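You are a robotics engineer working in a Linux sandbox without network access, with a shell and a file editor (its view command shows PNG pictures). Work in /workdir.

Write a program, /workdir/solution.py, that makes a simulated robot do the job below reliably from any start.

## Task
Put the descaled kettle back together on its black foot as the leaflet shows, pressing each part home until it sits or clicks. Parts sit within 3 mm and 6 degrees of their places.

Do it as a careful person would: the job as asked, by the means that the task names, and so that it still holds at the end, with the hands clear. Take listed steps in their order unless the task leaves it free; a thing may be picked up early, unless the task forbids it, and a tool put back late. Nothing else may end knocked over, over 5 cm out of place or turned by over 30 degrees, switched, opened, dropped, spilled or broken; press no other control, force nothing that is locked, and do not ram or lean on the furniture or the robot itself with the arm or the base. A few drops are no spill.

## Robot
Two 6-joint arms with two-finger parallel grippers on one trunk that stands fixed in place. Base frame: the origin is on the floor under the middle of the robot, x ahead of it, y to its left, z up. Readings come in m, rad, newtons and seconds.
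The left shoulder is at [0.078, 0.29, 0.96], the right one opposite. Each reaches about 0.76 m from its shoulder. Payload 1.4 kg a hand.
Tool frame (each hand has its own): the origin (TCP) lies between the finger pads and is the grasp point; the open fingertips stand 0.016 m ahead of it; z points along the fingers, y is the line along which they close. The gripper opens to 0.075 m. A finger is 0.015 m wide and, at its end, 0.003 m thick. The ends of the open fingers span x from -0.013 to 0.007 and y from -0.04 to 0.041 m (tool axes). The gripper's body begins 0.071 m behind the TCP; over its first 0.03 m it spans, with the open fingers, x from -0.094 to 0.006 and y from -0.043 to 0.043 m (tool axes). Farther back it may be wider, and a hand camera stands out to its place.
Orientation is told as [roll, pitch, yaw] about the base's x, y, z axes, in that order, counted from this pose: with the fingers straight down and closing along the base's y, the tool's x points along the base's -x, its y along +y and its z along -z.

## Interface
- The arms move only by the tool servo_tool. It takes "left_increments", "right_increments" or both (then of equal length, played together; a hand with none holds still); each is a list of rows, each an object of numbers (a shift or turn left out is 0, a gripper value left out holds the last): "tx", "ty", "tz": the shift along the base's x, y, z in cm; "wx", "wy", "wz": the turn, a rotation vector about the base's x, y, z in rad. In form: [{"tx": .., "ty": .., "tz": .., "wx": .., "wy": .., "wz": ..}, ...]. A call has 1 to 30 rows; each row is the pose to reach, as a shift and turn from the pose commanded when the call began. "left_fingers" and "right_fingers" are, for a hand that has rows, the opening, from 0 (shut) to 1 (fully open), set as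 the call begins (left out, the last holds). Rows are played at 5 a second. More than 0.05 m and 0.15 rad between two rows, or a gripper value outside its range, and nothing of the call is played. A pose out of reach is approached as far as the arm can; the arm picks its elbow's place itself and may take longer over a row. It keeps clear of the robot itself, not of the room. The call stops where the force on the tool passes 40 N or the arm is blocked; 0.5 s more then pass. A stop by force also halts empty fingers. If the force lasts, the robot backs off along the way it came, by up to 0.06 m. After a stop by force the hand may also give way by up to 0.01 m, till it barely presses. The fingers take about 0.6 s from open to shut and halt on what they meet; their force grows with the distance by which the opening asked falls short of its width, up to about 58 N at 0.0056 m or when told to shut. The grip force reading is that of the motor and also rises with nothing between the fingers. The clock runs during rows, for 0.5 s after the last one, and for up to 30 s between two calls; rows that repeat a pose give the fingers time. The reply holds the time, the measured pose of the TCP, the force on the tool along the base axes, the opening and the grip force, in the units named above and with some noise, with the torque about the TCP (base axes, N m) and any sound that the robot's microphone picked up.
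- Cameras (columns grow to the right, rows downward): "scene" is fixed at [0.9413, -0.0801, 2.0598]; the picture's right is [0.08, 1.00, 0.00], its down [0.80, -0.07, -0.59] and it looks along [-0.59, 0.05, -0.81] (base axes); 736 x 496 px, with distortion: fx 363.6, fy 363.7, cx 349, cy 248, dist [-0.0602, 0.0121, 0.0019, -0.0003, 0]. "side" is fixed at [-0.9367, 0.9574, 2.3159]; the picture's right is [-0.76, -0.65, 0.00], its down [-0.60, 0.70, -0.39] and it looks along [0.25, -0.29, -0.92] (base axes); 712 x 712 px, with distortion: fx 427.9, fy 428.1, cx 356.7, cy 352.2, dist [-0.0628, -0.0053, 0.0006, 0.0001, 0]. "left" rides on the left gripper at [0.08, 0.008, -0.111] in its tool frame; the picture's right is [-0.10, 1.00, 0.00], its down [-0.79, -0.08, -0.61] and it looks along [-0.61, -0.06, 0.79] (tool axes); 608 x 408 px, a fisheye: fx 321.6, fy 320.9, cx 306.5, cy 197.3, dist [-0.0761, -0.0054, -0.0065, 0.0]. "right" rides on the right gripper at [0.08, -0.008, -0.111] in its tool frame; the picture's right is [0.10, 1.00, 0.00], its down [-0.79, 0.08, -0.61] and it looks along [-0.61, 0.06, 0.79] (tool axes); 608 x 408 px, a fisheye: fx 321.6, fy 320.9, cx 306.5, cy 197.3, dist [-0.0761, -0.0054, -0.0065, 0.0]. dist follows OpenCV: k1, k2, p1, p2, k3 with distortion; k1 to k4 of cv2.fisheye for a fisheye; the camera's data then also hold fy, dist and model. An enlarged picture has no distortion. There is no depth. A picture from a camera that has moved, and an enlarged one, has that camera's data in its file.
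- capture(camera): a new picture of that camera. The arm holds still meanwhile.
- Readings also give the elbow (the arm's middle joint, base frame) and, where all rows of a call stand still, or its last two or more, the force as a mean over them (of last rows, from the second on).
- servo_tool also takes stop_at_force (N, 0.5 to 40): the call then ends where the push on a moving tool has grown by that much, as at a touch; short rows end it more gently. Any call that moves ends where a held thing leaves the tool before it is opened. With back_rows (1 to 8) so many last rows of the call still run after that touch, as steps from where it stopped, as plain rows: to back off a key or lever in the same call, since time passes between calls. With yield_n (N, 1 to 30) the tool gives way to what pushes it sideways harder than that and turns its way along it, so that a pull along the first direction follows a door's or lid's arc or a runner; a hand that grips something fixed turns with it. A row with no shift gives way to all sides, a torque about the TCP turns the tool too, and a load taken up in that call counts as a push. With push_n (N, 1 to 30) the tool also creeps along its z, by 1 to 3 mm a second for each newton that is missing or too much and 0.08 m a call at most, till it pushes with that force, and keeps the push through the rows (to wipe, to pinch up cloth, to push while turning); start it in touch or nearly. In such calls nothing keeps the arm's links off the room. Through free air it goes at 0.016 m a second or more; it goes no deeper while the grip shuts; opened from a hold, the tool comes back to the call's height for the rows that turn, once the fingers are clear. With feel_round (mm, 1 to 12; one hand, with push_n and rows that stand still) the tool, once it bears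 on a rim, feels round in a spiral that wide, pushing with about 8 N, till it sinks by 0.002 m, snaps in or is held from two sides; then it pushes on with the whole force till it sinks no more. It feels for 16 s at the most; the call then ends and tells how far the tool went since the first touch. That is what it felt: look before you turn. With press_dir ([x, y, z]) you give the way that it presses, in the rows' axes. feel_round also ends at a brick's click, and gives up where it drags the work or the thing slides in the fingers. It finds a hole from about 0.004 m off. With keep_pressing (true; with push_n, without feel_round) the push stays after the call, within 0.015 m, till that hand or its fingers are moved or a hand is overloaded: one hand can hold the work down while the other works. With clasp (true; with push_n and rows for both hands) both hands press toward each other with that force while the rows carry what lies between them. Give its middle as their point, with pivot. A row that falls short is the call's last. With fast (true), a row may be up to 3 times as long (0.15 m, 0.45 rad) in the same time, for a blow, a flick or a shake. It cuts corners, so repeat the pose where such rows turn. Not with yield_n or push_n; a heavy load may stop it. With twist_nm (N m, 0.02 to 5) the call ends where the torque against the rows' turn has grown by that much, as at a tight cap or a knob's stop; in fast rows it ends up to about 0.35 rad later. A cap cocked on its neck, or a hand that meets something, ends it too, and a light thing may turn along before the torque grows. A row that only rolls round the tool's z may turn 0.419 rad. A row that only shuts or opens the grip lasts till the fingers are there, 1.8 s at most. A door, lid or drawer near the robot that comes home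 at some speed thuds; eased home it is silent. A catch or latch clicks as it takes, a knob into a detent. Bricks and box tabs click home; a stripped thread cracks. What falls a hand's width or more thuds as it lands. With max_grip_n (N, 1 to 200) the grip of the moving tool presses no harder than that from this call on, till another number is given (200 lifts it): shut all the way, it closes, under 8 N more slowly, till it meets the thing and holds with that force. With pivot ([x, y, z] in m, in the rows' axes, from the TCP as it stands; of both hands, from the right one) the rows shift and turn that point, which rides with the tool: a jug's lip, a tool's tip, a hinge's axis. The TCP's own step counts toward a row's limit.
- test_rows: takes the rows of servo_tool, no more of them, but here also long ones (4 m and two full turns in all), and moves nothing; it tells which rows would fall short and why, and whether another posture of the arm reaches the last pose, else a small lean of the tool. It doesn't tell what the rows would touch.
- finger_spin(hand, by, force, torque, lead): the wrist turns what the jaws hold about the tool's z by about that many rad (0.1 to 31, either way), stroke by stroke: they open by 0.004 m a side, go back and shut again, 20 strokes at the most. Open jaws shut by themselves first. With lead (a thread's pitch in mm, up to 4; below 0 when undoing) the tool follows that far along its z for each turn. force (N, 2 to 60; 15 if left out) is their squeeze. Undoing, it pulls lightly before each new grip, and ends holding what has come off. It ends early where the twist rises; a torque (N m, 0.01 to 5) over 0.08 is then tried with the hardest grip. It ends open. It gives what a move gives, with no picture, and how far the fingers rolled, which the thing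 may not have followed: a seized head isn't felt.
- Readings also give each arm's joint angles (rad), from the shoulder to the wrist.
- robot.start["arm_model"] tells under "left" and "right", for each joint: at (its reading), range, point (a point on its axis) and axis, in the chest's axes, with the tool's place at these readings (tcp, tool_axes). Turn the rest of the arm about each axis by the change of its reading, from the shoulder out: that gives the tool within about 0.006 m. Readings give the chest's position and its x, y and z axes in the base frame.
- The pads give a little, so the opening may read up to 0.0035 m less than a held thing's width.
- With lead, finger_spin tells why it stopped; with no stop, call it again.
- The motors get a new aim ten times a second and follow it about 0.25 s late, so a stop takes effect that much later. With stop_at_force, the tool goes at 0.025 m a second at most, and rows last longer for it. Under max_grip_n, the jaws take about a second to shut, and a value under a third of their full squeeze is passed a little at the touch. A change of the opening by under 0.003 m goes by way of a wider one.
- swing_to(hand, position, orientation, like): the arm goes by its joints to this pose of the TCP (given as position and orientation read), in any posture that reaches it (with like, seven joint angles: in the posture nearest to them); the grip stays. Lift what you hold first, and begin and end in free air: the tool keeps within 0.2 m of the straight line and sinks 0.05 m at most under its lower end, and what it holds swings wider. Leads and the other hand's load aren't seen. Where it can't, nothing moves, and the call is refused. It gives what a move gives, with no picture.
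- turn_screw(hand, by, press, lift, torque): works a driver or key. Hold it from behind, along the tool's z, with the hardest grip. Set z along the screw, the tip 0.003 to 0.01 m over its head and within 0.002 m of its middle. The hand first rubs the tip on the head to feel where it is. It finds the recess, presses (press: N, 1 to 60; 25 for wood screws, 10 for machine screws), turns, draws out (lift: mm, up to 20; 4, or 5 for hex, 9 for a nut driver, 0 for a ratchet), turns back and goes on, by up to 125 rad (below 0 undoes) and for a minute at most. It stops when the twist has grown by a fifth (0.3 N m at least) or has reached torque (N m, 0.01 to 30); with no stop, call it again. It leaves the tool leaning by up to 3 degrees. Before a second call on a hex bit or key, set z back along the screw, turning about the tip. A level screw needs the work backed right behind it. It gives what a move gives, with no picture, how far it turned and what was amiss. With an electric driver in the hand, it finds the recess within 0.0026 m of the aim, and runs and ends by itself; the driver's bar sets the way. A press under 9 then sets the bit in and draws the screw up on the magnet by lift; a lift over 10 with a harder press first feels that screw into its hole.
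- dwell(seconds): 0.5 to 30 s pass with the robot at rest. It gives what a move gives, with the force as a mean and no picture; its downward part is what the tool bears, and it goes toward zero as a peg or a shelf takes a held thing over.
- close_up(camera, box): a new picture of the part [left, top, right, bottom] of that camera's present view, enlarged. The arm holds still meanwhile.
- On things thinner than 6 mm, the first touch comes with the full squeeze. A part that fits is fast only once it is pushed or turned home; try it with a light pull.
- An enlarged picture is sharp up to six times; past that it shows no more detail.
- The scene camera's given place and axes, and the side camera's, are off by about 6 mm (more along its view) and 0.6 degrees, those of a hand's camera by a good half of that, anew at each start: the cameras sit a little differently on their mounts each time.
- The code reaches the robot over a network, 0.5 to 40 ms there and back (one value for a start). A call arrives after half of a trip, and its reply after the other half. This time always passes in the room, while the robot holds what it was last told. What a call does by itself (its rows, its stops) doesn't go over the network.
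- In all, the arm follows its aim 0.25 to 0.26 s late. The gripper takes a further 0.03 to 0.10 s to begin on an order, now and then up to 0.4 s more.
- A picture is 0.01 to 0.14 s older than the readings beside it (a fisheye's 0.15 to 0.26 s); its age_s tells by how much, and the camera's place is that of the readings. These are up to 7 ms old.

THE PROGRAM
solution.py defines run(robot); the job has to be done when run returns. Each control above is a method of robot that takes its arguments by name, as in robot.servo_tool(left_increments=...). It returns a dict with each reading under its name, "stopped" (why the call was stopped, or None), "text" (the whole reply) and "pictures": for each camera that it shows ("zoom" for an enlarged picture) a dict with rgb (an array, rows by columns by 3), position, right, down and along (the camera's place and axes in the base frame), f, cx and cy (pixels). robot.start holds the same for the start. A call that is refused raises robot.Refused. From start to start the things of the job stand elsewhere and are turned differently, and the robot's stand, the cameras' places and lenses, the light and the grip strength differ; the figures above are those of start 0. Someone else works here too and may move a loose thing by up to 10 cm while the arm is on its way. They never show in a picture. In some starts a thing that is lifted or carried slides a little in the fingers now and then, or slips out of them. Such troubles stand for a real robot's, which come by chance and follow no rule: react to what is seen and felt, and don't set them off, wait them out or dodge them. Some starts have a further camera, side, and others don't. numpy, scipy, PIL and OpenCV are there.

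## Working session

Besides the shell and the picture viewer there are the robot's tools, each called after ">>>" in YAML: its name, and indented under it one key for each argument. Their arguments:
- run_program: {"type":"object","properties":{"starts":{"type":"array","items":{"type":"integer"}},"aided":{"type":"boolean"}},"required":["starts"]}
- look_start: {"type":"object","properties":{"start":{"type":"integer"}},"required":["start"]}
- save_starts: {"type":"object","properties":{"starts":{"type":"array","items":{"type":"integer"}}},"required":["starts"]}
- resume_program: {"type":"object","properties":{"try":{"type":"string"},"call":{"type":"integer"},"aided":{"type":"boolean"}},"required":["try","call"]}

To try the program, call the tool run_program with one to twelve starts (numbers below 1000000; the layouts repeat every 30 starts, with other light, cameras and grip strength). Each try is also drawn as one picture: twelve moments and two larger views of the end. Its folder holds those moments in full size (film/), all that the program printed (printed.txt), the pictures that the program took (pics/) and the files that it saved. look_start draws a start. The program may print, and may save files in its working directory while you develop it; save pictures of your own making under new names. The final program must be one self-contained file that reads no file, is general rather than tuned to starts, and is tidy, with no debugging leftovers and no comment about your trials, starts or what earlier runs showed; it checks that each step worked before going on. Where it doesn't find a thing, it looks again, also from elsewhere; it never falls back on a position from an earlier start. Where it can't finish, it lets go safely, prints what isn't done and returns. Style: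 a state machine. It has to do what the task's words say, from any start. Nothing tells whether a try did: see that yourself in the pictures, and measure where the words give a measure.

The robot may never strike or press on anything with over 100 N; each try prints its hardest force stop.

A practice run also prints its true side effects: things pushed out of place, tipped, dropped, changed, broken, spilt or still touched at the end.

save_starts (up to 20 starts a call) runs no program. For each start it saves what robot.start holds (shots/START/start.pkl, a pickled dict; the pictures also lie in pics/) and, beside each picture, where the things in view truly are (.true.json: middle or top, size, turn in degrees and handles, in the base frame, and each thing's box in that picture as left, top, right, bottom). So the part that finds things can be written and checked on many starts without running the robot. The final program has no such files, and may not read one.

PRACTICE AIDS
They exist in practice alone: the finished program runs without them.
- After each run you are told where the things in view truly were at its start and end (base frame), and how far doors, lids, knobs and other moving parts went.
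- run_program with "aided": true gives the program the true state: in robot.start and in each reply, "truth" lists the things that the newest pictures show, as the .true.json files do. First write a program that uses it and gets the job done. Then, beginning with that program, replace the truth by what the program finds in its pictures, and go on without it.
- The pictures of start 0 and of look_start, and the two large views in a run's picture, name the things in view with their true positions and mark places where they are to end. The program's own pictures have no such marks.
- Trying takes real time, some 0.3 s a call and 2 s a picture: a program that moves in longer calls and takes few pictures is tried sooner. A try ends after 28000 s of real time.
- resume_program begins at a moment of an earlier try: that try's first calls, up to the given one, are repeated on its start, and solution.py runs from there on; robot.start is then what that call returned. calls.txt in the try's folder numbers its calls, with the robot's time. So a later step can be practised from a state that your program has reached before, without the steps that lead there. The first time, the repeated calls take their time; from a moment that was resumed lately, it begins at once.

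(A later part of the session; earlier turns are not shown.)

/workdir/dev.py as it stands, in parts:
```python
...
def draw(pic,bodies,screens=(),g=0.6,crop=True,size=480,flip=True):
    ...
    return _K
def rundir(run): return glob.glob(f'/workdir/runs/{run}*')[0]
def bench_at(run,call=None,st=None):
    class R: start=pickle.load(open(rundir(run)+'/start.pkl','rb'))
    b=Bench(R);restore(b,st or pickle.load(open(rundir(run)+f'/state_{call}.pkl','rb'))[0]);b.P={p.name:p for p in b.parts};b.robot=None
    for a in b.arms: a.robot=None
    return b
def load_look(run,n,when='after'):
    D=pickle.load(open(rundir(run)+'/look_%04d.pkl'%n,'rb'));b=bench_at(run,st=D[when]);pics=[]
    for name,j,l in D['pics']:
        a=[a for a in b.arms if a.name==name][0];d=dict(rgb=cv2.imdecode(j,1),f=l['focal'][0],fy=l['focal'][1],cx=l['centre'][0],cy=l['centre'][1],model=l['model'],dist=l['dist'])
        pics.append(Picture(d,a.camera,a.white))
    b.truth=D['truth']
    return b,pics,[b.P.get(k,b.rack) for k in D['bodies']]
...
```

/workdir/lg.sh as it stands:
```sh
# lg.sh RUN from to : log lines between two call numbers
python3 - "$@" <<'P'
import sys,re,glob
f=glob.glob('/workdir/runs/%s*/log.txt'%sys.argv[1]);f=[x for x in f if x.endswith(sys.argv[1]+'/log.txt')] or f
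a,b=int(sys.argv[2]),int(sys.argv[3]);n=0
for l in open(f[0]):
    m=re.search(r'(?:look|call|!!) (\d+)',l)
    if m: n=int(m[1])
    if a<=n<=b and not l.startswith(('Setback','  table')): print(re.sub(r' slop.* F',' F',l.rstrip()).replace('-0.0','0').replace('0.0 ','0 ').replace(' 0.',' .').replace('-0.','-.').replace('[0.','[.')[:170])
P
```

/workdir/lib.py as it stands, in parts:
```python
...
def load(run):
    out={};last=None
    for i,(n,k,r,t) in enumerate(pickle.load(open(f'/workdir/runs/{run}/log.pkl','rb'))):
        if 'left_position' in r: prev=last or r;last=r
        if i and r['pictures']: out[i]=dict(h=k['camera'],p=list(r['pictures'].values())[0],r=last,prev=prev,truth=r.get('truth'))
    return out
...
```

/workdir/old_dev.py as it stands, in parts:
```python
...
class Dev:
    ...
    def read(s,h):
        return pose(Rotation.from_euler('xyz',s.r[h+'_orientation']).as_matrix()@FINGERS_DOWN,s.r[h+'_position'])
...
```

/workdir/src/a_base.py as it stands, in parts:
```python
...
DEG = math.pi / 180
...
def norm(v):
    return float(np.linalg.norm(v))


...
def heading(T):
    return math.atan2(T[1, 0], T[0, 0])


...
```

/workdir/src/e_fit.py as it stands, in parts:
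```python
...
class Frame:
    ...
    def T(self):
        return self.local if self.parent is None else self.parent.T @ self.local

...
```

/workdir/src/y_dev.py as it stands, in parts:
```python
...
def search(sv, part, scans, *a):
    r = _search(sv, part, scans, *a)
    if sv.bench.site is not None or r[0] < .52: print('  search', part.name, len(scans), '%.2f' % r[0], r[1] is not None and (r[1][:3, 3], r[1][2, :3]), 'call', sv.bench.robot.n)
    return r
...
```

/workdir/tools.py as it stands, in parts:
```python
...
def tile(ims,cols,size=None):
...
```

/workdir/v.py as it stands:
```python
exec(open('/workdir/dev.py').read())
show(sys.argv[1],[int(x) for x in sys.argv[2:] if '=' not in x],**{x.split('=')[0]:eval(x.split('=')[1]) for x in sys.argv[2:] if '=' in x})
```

View /tmp/a.png

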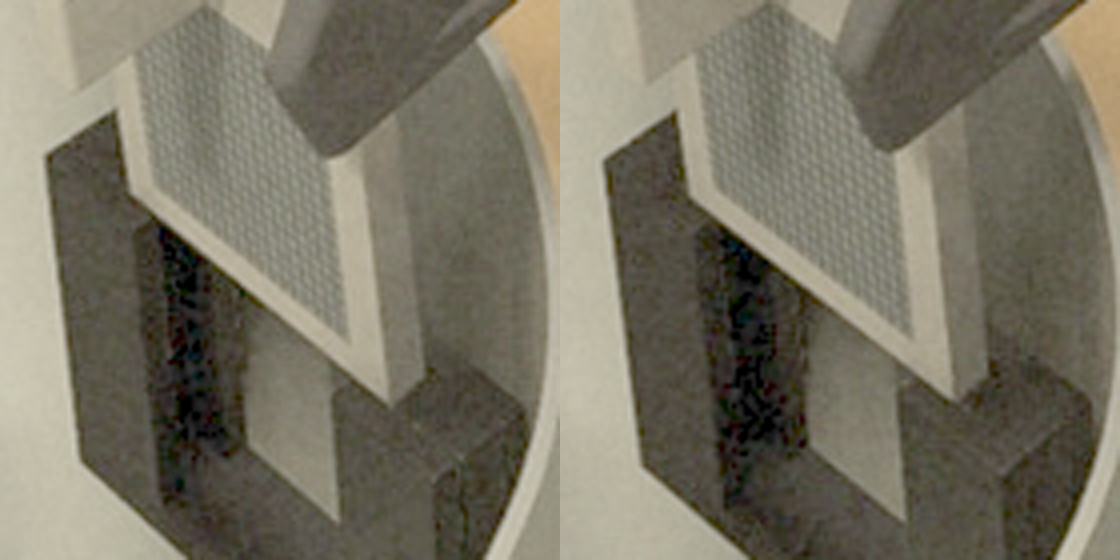

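```bash
cd /workdir && python3 - <<'E'
import re
for s in range(10):
    out=[];cur=None
    for l in open(f'/workdir/runs/020_start{s}/log.txt'):
        if l.startswith('== PUT_IN'): cur=[l.split()[2]+l.split()[3][:3]+':'];out.append(cur)
        elif l.startswith('== PRESS') and cur: cur.append('|P')
        elif l.startswith('== CHOOSE'): cur=None
        elif cur is not None:
            if 'heard' in l: cur.append('<'+','.join(re.findall('snap|pop|thud|click|crack',l.split('heard')[1][:40]))+'>')
            m=re.match(r'  bear (\d+): Fz (\S+) short \[(\S+) (\S+) (\S+)\]',l)
            if m: cur.append('b%s/%s'%(m[1],m[2].split('.')[0]))
            m=re.search(r'MISS \[(\S+) (\S+) (\S+)\]',l)
            if m and any(c[0]=='b' for c in cur[1:]) and cur[-1][0] in 'b|<': cur.append('z'+m[3])
    for c in out: print(s,' '.join(c)[:210])
E
for a in "0 360 384" "2 168 196" "4 395 419" "7 74 89" "8 92 109"; do set -- $a; echo "-- $1"; sh lg.sh 020_start$1 $2 $3 | cut -c1-150; done
```

```text
0 jugcal: <snap> b2/4 z0.2 |P z0.5 b10/12 b10/13 z0.7
0 handlecal: <snap> b2/1 z0.7 |P z1.4 b10/10 z1.1 <pop> b16/15 z1.4 b24/22 z1.3
0 switchblo: b2/2 z0.4 |P z1.9 <snap> b10/8 z-0.2
0 rockercap:
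1 controlblo: b2/4 z0.3 |P z0.2 b10/13 z0.2
1 firstthe: <snap> b2/4 z0.2 |P z0.1 b10/13 z0.1
1 secondthe: b2/5 z0.7 |P z1.3 <snap> b10/14 z0.1
1 heatingpla: b2/4 z0.2 |P z0.0 b10/14 z0.1
1 sealrin: b2/3 z-0.1 |P z-0.1 b10/13 b10/14 z-0.6
1 jugcal: b2/0 z10.9 b8/8 z9.3
1 jugcal: <snap> b2/4 z-0.2 |P z-0.5 b10/15 b10/13 z-0.5
2 jugcal: b2/0 z1.3 |P z1.5 <snap> b10/14 b10/11 z0.4
3 jugcal: b2/7 z10.6 b8/11 z10.5 <snap> b2/2 z0.5 |P z0.1 b10/13 b10/10 z0.6
3 handlecal: b2/5 z11.5 <snap> b2/4 z1.3 |P z1.6 b10/9 z1.1 <pop> b16/19 z1.7 b24/26 z1.1
3 switchblo: b2/5 z9.3 <snap> b2/0 z1.3 |P z1.3 b10/12 z2.7 b16/18 z2.6 b24/25 z2.7
3 lidcal: <snap> b2/1 z0.7 <snap> |P z0.6 b10/10 z0.3
3 knobcal: b2/3 z0.6 |P z1.1 <snap> b10/11 z0.0
4 jugcal: <snap> b2/3 z-0.1 |P z0.0 b10/13 b10/12 z-0.1
4 handlecal: <snap> b2/4 z0.8 |P z1.5 <pop> b10/10 z1.4 b16/16 z1.3 b24/26 z1.2
4 switchblo: b2/5 z-0.7 |P z1.8 <snap> b10/12 z0.6
4 rockercap: b2/8 z7.2 b2/2 z2.4 |P z1.3 b10/11 z1.5 <snap,pop> b16/14 z0.3 <pop> b24/25 <snap> z1.5
4 pilotlen:
5 jugcal: b2/2 z0.3 |P z1.0 <snap> b10/12 b10/13 z-0.1
5 steampip: b2/4 z-0.2 |P z0.2 b10/14 z0.2
5 limescalefil: b0/1 z18.7 |P z-6.3 b10/16 z-5.6
5 watergau: b2/4 z-0.0 |P z0.1 b10/12 z-0.6
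5 lidcal: b2/6 z2.1 <snap> |P z2.4 b10/16 z2.4 b16/22 z2.7 b24/33 z2.7
5 knobcal: <snap> b2/4 z-0.1
6 jugcal: <snap> b2/4 z-0.0 |P z-0.2 b10/12 b10/9 z-0.0
6 steampip: b2/5 z0.1 |P z0.1 b10/13 z-0.2
6 limescalefil: b0/6 z29.3 b0/5 z29.4 b0/6 z29.5
9 jugcal: <snap> b2/3 z1.0 |P z0.4 b10/15 b10/10 z0.1
9 handlecal: b2/6 z10.4 b2/3 z1.5 |P z2.5 <snap,pop> b10/12 z1.7 b16/20 z1.4 b24/26 z1.3
9 switchblo: b2/3 z8.3 b2/2 z3.1 |P z1.7 <snap> b10/9 z0.5
9 rockercap: b2/2 z0.9 |P z0.9 b10/8 z1.6 <snap,pop> b16/14 z-0.1
9 pilotlen: <snap> b2/1 z1.4 |P z1.0 <snap> b10/9 z-3.1 <pop,snap,pop> b16/17 z-2.4 b24/27 z-2.5
-- 0
  look 364 .87 .37 .64 .39 free d [.5 -.1 -2.1] [-.5 .5 .2] MISS [.2 .8 -.2] [-.1 .1 1.1] F -2.4
  look 364 .87 .41 .64 .40 free d [-.1 0 0] [-.1 .1 .1] MISS [.2 .7 -.2] [-.2 0 1.2] F -2.4
== CHOOSE rocker cap  call 364  t 737 cpu 117
rocker cap r2.9[36/7 33/4] pinch [ .   .  14.3] pad [ 2.5  .  12. ] from [ .57 -.46  .74] to [.44 .07 .91] rise 19 call 366
  look 369 .72 .75 .55 .50 .00 .47 .53 .00 free d [.6 -.9 0] [1.0 1.5 .7] F .8
  look 370 .79 free d [-.5 1.1 -.5] [5.1 5.9 .5] F .8
  look 373 .86 free d [-.7 .6 .3] [2.1 1.8 .2] F 1.6
  grip 17.9 force 34
  look 378 .62 held d [-1.9 .4 .4] [.1 -8.4 .6] F -2.3
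== PUT_IN rocker cap  call 378  t 765 cpu 119
  look 383 .76 .86 .44 .29 .00 held d [.6 -.1 -1.1] [-.5 -.7 -.3] MISS [-.4 0 23.2] [1.2 -.7 .9] F -2.3
!! 383 the rocker cap has slid in the fingers < put_in bring _see _check_hold
== RECOVER rocker cap  call 383  t 780 cpu 120
-- 2
  look 171 .59 .88 .00 .13 free d [1.1 -.7 -.3] [-.7 -2.9 -.9] F -2.4
== CHOOSE handle  call 171  t 403 cpu 126
handle r3.7[52/7 39/4] pinch [ .  . 35.] pad [ 2.5  .  12. ] from [.48 .28 .76] to [.43 .08 .78] rise 24 call 173
  look 177 .52 .32 .00 .48 free d [-1.9 -4.7 .1] [-3.1 3.2 .6] F 1.0
!! 179 the right arm cannot reach that far < take take glide line_to
== RECOVER handle  call 179  t 430 cpu 131
== CHOOSE handle  call 181  t 441 cpu 131
handle r3.4[52/7 34/4] pinch [ .  . 35.] pad [ 2.5  .  12. ] from [.47 .27 .76] to [.43 .08 .78] rise 24 call 183
  look 186 .52 .33 .00 .47 free d [-.2 .8 -.4] [.3 .6 1.2] F 2.2
  look 189 .57 free d [-2.1 1.9 -.3] [.1 -.8 1.7] F 2.1
  grip 17.3 force 31
  look 195 .59 held d [-6.0 2.9 -5.8] [-.4 -4.0 -.2] F -1.7
!! 195 the handle has slid in the fingers < take take _see_held _check_hold
== RECOVER handle  call 195  t 472 cpu 137
== CHOOSE handle  call 196  t 472 cpu 137
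-- 4
  look 396 .78 .67 .31 .40 .02 free d [.5 1.4 1.1] [1.0 .8 0] MISS [-1.7 1.3 1.5] [-.2 2.4 -3.5] F -2.1
== CHOOSE pilot lens  call 396  t 771 cpu 116
pilot lens r1.8[24/7 27/4] pinch [ .   .  14.3] pad [ .  . 11.] from [ .45 -.54  .74] to [.42 .05 .91] rise 15 call 399
  look 403 .74 .82 .53 .53 .68 .49 free d [-.3 .2 -.3] [2.0 .4 -10.9] F 1.2
  look 407 .52 free d [.5 1.1 -.6] [3.6 3.7 10.0] F 1.0
  grip 10.8 force 32
  look 413 .62 held d [-1.3 .2 1.1] [-.2 -1.0 .0] F -2.8
== PUT_IN pilot lens  call 413  t 806 cpu 117
  look 418 .33 .41 .44 .31 .00 held d [-1.0 .1 1.7] [.1 .7 -.1] MISS [4.9 1.4 14.0] [-1.0 .2 .0] F -1.0
  look 418 .33 .44 .44 .32 .00 held d [-.2 0 .4] [.1 .5 -.1] MISS [5.0 1.6 13.9] [-1.5 .3 .0] F -1.0
!! 418 the pilot lens has slid in the fingers < put_in bring _see _check_hold
== RECOVER pilot lens  call 418  t 823 cpu 121
-- 7
  look 76 .87 .47 .00 .42 .75 .86 .00 .74 .46 .68 .00 free d [1.9 1.0 .2] [0 .2 0] F -1.3
== CHOOSE foot  call 76  t 154 cpu 23
foot r0.3[0/7 0/4] pinch [-45.64 -26.35  31.  ] pad [-1.  .  9.] from [ .54 02  .74] to [ .4  02  .74] rise 12 call 78
  look 81 .73 .02 .59 .46 .47 free d [-.3 .1 .1] [-.1 -.1 -.2] F 1.3
  look 84 .69 free d [-.3 .1 .0] [.1 .3 .0] F 2.5
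  grip 10.5 force 30
  look 88 .65 held d [2.1 -1.7 10.2] [2.1 3.9 -1.4] F -2.2
!! 88 the foot has slid in the fingers < take take _see_held _check_hold
== RECOVER foot  call 88  t 190 cpu 38
== CHOOSE foot  call 89  t 192 cpu 38
-- 8
  look 94 .78 .00 .00 .88 free d [1.4 -1.0 -.2] [1.2 .4 0] F -2.5
== CHOOSE jug  call 94  t 199 cpu 38
jug l1.0[38/7 36/4] pinch [ 28.1  -48.67 116.  ] pad [-6.  .  2.] from [.62 .1  .75] to [ .38 03  .78] rise 26 call 96
  look 101 .74 .00 .52 free d [-.8 0 .2] [.2 -.5 -.2] F -.9
  look 104 .73 free d [-.1 -.3 .1] [-.2 -.1 .3] F .5
  grip 3.4 force 30
  look 108 .46 held d [6.8 1.8 -4.4] [1.6 .1 3.1] F -5.2
!! 108 the jug has slid in the fingers < take take _see_held _check_hold
== RECOVER jug  call 108  t 226 cpu 40
== CHOOSE jug  call 109  t 227 cpu 40
```

```bash
cd /workdir && cat > w.py <<'E'
# w.py run:n run:n ... [size= cols= crop= bare=]
exec(open('/workdir/dev.py').read())
o=dict(size=380,cols=5,crop=True,bare=False,g=.6,when='after');o.update({x.split('=')[0]:eval(x.split('=')[1]) for x in sys.argv[1:] if '=' in x});ims=[]
for x in sys.argv[1:]:
    if '=' in x: continue
    r,s,n=x.split(':');b,pics,bodies=load_look('%03d_start%s/'%(int(r),s),int(n),o['when'])
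    for p in pics:
        im=draw(p,[] if o['bare'] else bodies,b.screens,size=o['size'],crop=o['crop'],g=o['g']);cv2.putText(im,s+':'+n,(4,16),0,.5,(0,0,255),2);ims.append(im)
cv2.imwrite('/tmp/a.png',tile(ims,min(o['cols'],len(ims)),(o['size'],)*2))
E
sed -i "s|def rundir(run): return glob.glob(f'/workdir/runs/{run}\*')\[0\]|def rundir(run): return '/workdir/runs/'+run|" dev.py
python3 w.py 20:8:108 20:4:413 20:4:418 20:7:88 20:2:195 crop=False cols=6 size=330
```

```text
(no output)
```

View /tmp/a.png

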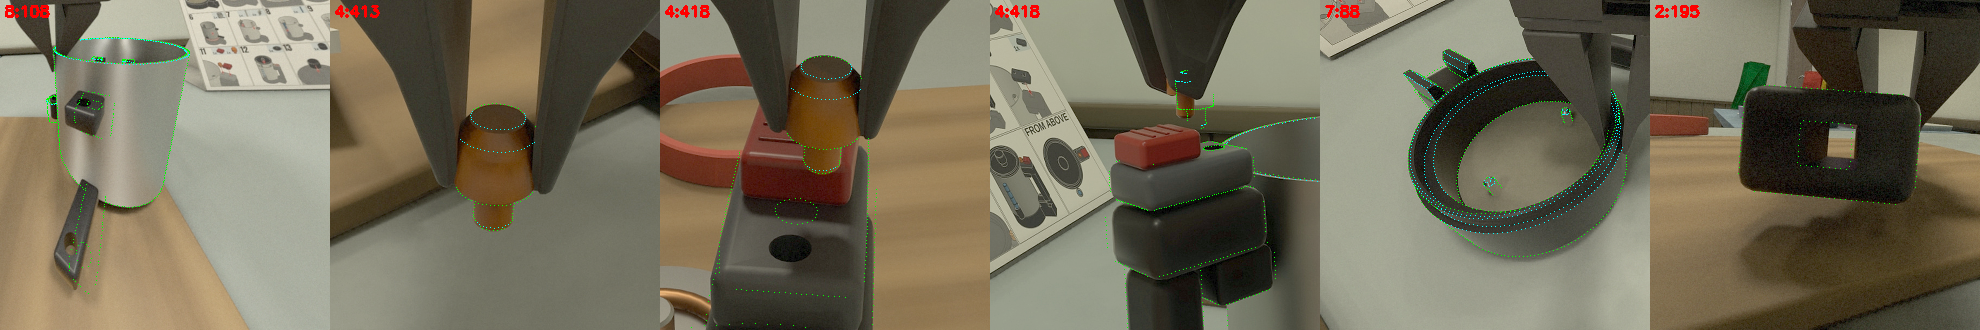

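```bash
cd /workdir && python3 - <<'E'
import re,numpy as np
for s in range(10):
    v=[]
    for l in open(f'/workdir/runs/020_start{s}/log.txt'):
        m=re.search(r'look (\d+).*slop \[(.*?)\] \[(.*?)\]',l)
        if m: a,b=(np.array(m[k].split(),float) for k in (2,3));v.append((int(m[1]),np.linalg.norm(a-b)))
    if v: print(s,' '.join('%d:%.0f'%x for x in v[::2]))
E
grep -E "look (37|38|39|40|41)|bear|heard" runs/020_start4/log.txt | tail -22 | cut -c1-200
```

```text
0 212:3 219:5 234:5 265:3 271:2 284:1 296:1 343:4 350:4 357:4 364:3
1 120:1 127:1 136:3 147:3 175:2 182:2 211:2 224:2 235:1 262:5 276:7 283:8 294:10 319:5 326:6 341:8 361:2 374:3 380:5 432:2 445:3 452:3 462:4
2 112:1 120:3 137:2
3 142:2 149:2 152:4 159:1 173:1 180:1 216:2 228:2 234:2 245:1 252:1 265:3 291:7 302:6 308:7 320:9 332:7 345:9 360:6 390:4 399:4 411:4 438:6 444:7 454:8
4 141:2 147:3 164:2 216:2 224:2 231:3 247:1 278:3 285:3 295:2 352:7 358:6 371:11 378:9 390:15 418:8
5 115:1 125:2 132:2 143:4 180:2 192:3 195:3 208:3 259:2 266:2 273:2 304:3 311:4 379:2 388:2 398:3 408:4 421:2 432:2 456:3
6 152:2 162:3 168:2 172:3 204:3 218:1 226:2 237:2 287:3 296:2 309:4 318:4 324:4 337:5 344:4
9 136:3 144:3 163:1 209:2 215:3 233:2 240:2 254:2 287:3 299:2 305:3 315:3 325:2 349:2 355:2 366:1 394:3 401:5 411:6 423:6 438:8
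   [292] heard: snap
  bear 10: Fz 12.4 short [7.5 10.5 -4.4]
  bear 1: Fz 4.7 short [-0.9 -0.2 1.3]
  bear 2: Fz 8.1 short [2.3 1.2 4.4]
  look 371 0.75 0.72 0.21 0.33 0.00 held d [0.1 -0.0 -0.1] [0.1 0.2 0.1] MISS [-0.4 0.2 9.8] [-0.8 -0.5 -0.1] slop [-2.6 5.7 -0.3] [4.5 -2.4 -2.6] F 0.4
  bear 2: Fz 2.8 short [-1.0 2.2 -0.3]
  look 374 0.78 0.67 0.26 0.36 0.00 held d [0.1 -0.0 0.1] [-0.0 0.3 0.1] MISS [-0.8 1.0 2.4] [0.9 -0.1 -0.1] slop [-2.8 4.2 -2.9] [4.5 -2.4 -2.3] F 2.8
  look 378 0.92 0.78 0.33 0.33 0.00 free d [-1.0 -0.5 -1.1] [0.9 1.4 0.0] MISS [-0.8 -0.1 1.3] [0.1 1.3 -0.0] slop [-2.6 3.9 -0.6] [4.3 -2.3 -2.0] F -0.7
  bear 10: Fz 11.1 short [-0.4 9.2 -4.5]
  look 384 0.89 0.72 0.34 0.41 0.00 free d [0.6 0.2 0.2] [0.4 0.1 -5.3] MISS [-0.7 0.6 1.5] [0.3 1.8 -5.3] slop [-3.9 11.0 -0.5] [4.5 -2.3 -2.3] F -1.7
   [387] heard: snap, pop
  bear 16: Fz 14.7 short [-0.3 14.2 -8.1]
  look 390 0.90 0.66 0.31 0.36 0.00 free d [-0.2 -0.2 -1.1] [-0.6 -0.2 1.9] MISS [-0.6 0.3 0.3] [0.2 1.2 -3.5] slop [-3.5 10.0 -2.4] [4.5 -2.4 -2.4] F -2.0
   [393] heard: pop
  bear 24: Fz 25.8 short [1.1 16.4 -12.8]
   [394] heard: snap
  look 396 0.78 0.67 0.31 0.40 0.02 free d [0.5 1.4 1.1] [1.0 0.8 -0.0] MISS [-1.7 1.3 1.5] [-0.2 2.4 -3.5] slop [-3.4 13.4 0.2] [4.5 -2.4 -2.5] F -2.1
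  look 403 0.74 0.82 0.53 0.53 0.68 0.49 free d [-0.3 0.2 -0.3] [2.0 0.4 -10.9] slop [0.3 -0.8 0.2] F 1.2
  look 407 0.52 free d [0.5 1.1 -0.6] [3.6 3.7 10.0] slop [0.6 -0.8 -0.3] F 1.0
  look 413 0.62 held d [-1.3 0.2 1.1] [-0.2 -1.0 0.0] slop [0.5 -0.6 -0.2] F -2.8
  look 418 0.33 0.41 0.44 0.31 0.00 held d [-1.0 0.1 1.7] [0.1 0.7 -0.1] MISS [4.9 1.4 14.0] [-1.0 0.2 0.0] slop [1.0 -1.8 2.0] [3.7 6.2 2.2] F -1.0
  look 418 0.33 0.44 0.44 0.32 0.00 held d [-0.2 0.0 0.4] [0.1 0.5 -0.1] MISS [5.0 1.6 13.9] [-1.5 0.3 0.0] slop [1.1 -1.8 1.7] [3.6 5.9 2.3] F -1.0
```

```bash
cd /workdir && sed -n '/def search/,$p' src/i_survey.py; grep -h -B1 "is not where\|check_table" runs/020_start[259]/log.txt | grep "  table" | cut -c1-220; python3 - <<'E'
exec(open('/workdir/dev.py').read())
for s in range(10):
    f=sorted(glob.glob(f'/workdir/runs/020_start{s}/state_*.pkl'),key=lambda f:int(f.split('_')[-1][:-4]))[1]
    b=bench_at(f'020_start{s}',st=pickle.load(open(f,'rb'))[0])
    print(s,[np.r_[B.T[:2,3]*1000,heading(B.T)/DEG].round(0) for B in b.boards],'gap %.0f'%((b.boards[1].T[1,3]-b.boards[0].T[1,3])*1000-270),np.r_[b.site[:2,3]*1000,heading(b.site)/DEG].round(0))
E
```

```text
    def search(self, part, scans, rests, count):
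        """Look for a part in each scan, and try what turns up against all the pictures."""
        bench, pictures, best = self.bench, [scan.picture for scan in scans], (0.0, None)
        holder = HOLDERS.get(part.kind.name)

        def guesses():
            if holder:
                yield bench.rack.T @ upright(*np.array([*holder[:2], BOARD[2]]) * MM)
            for scan in scans:
                yield from [T for _, T in scan.find(part.kind, rests, count)[:2]]

        for T in guesses():
            body = Frame(T, None, doubt(3, 4), part.shape)
            fit(pictures, [body], bench.fixtures, [body], (4, 2.5, 1.5, 1), spacing=3)
            if bench.in_zone(body.middle):
                best = max(best, (verdict(pictures, body, bench.fixtures), body.T), key=lambda result: result[0])
            if best[0] > self.SURE:
                break
        return best

    def in_order(self):
        return sorted([part for part in self.bench.parts if not part.known], key=lambda part: self.ORDER.index(part.kind.name))

    def gather(self, scans, needed, count, every_rest=False):
        for part in self.in_order():
            worth, T = self.search(part, scans, part.kind.rests if every_rest else part.kind.usual_rests, count)
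            if worth > needed:
                part.hang(None, T)
                part.known = True
                settle_twins([scan.picture for scan in scans], part, self.bench.fixtures)

    def run(self):
        bench = self.bench
        for arm in bench.arms:
            arm.sweep([arm.parked])
        overview = self.overview()
        scan = Scan(bench, overview)
        for board, side in zip(bench.boards, (-1, 1)):
            scan.find_board(board, side)
        self.adjust(overview, [], (5, 3, 2))
        self.gather([Scan(bench, overview)], self.SURE, 6)
        calibrations = []
        for arm in bench.arms:
            views = self.tour(arm)
            self.measure_mount(arm)
            arm.sweep([arm.parked])
            calibration = Calibration(arm)
            for _ in range(2):
                views = [view for view in views if not calibration.add(*view, bench.fixtures)]
            if len(calibration.views) < 3:
                raise Setback(f"the {arm.name} hand's pictures do not agree with the overview")
            calibrations.append(calibration)
        self.adjust(overview, calibrations, (6, 4, 3))
        pictures = self.adjust(overview, calibrations, (2, 1.5))
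        self.scene.local = overview.frame.T
        for part in bench.known:
            part.known = verdict(pictures, part, bench.fixtures) > self.LIKELY
        if self.in_order():
            scans = [Scan(bench, picture) for picture in pictures]
            self.gather(scans, self.SURE, 3)
            self.gather(scans, self.LIKELY, 3, every_rest=True)
  table swit 19/58
  table pipe 80/83 filt 68/68 lid 72/72 ther 0/73
  table swit 0/70
  table hand 60/88 swit 0/0 cap 84/89 lens 76/75 bloc 49/48 ther 0/68
0 [array([ 517., -319.,    0.]), array([513., 282.,  -3.])] gap 331 [395. -20.  68.]
1 [array([ 518., -318.,    0.]), array([524., 276.,   1.])] gap 325 [395. -20.  68.]
2 [array([ 409., -272.,   -0.]), array([495., 310.,  -0.])] gap 312 [395. -10.  69.]
3 [array([ 457., -364.,    0.]), array([506., 238.,   2.])] gap 332 [395. -20.  68.]
4 [array([ 471., -368.,   -0.]), array([513., 229., -11.])] gap 328 [380. -20.  68.]
5 [array([ 515., -421.,   -0.]), array([521., 192.,  -1.])] gap 344 [395. -20.  68.]
6 [array([ 505., -313.,    0.]), array([504., 289.,   0.])] gap 332 [380. -20.  68.]
7 [array([ 522., -366.,    0.]), array([551., 241.,  -7.])] gap 336 [395. -20.  68.]
8 [array([ 509., -422.,   -0.]), array([509., 181.,   0.])] gap 333 [380. -30.  66.]
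9 [array([ 463., -322.,   -2.]), array([480., 277.,  -9.])] gap 329 [380. -20.  68.]
```

```bash
cd /workdir && sh lg.sh 020_start0 105 135 | cut -c1-120 | grep -v "^  table"; ls runs/020_start0/look_01[0-3]*; python3 w.py 20:0:112 20:0:116 20:0:119 crop=False size=500 bare=True
```

```text
  look 107 .64 .88 .72 .00 free d [2.8 .1 .1] [-.2 0 -.2] F -1.1
== CHOOSE jug  call 107  t 215 cpu 33
jug l0.4[10/7 10/4] pinch [ 39.74  39.74 116.  ] pad [-6.  .  2.] from [.45 .22 .75] to [ .4  02  .78] rise 26 call 109
  look 112 .08 .36 .74 .54 free d [0 -1.4 0] [-.1 1.4 -1.3] F 1.4
!! 112 the jug is not where it was thought to be < take take _see_around
== RECOVER jug  call 112  t 226 cpu 34
  look 116 .04 .76 .30 .00 .00 .00 .00 .00 .41 .00 .47 .00 .00 .21 .00 .00 .82 free d [0 0 .0] [0 0 .0] F -.6
  look 116 .11 free d [0 -.1 6.7] [-1.4 -1.0 -1.0] F -.6
  look 119 .06 .78 .47 .00 .00 .00 .00 .00 .00 .00 .12 .91 .00 .00 .00 .00 .94 free d [0 0 .0] [0 0 .0] F -.2
  look 119 .17 free d [.2 .1 .9] [.6 .7 1.1] F -.2
  search jug 2 .29 (array([.46, .42, .79]), array([ .25,  .97, 05])) call 119
  search jug 1 .51 (array([.48, .27, .88]), array([ ., -., -1.])) call 131
== CHOOSE jug  call 131  t 258 cpu 46
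heating plate l2.0[43/7 45/7] pinch [ .  . 18.] pad [-1.  .  7.] from [.61 .35 .75] to [.6  .03 .74] rise 22 call 133
  look 135 .70 .33 .00 .61 .50 free d [-3.1 -6.5 3.7] [-.3 2.1 -.2] F .5
!! 135 the heating plate lies otherwise than was thought < take take
== RECOVER jug  call 135  t 277 cpu 54
runs/020_start0/look_0102.pkl
runs/020_start0/look_0107.pkl
runs/020_start0/look_0112.pkl
runs/020_start0/look_0116.pkl
runs/020_start0/look_0119.pkl
runs/020_start0/look_0135.pkl
```

```bash
cd /workdir && python3 w.py 20:0:112 20:0:116 20:0:119 crop=False size=560
```

```text
(no output)
```

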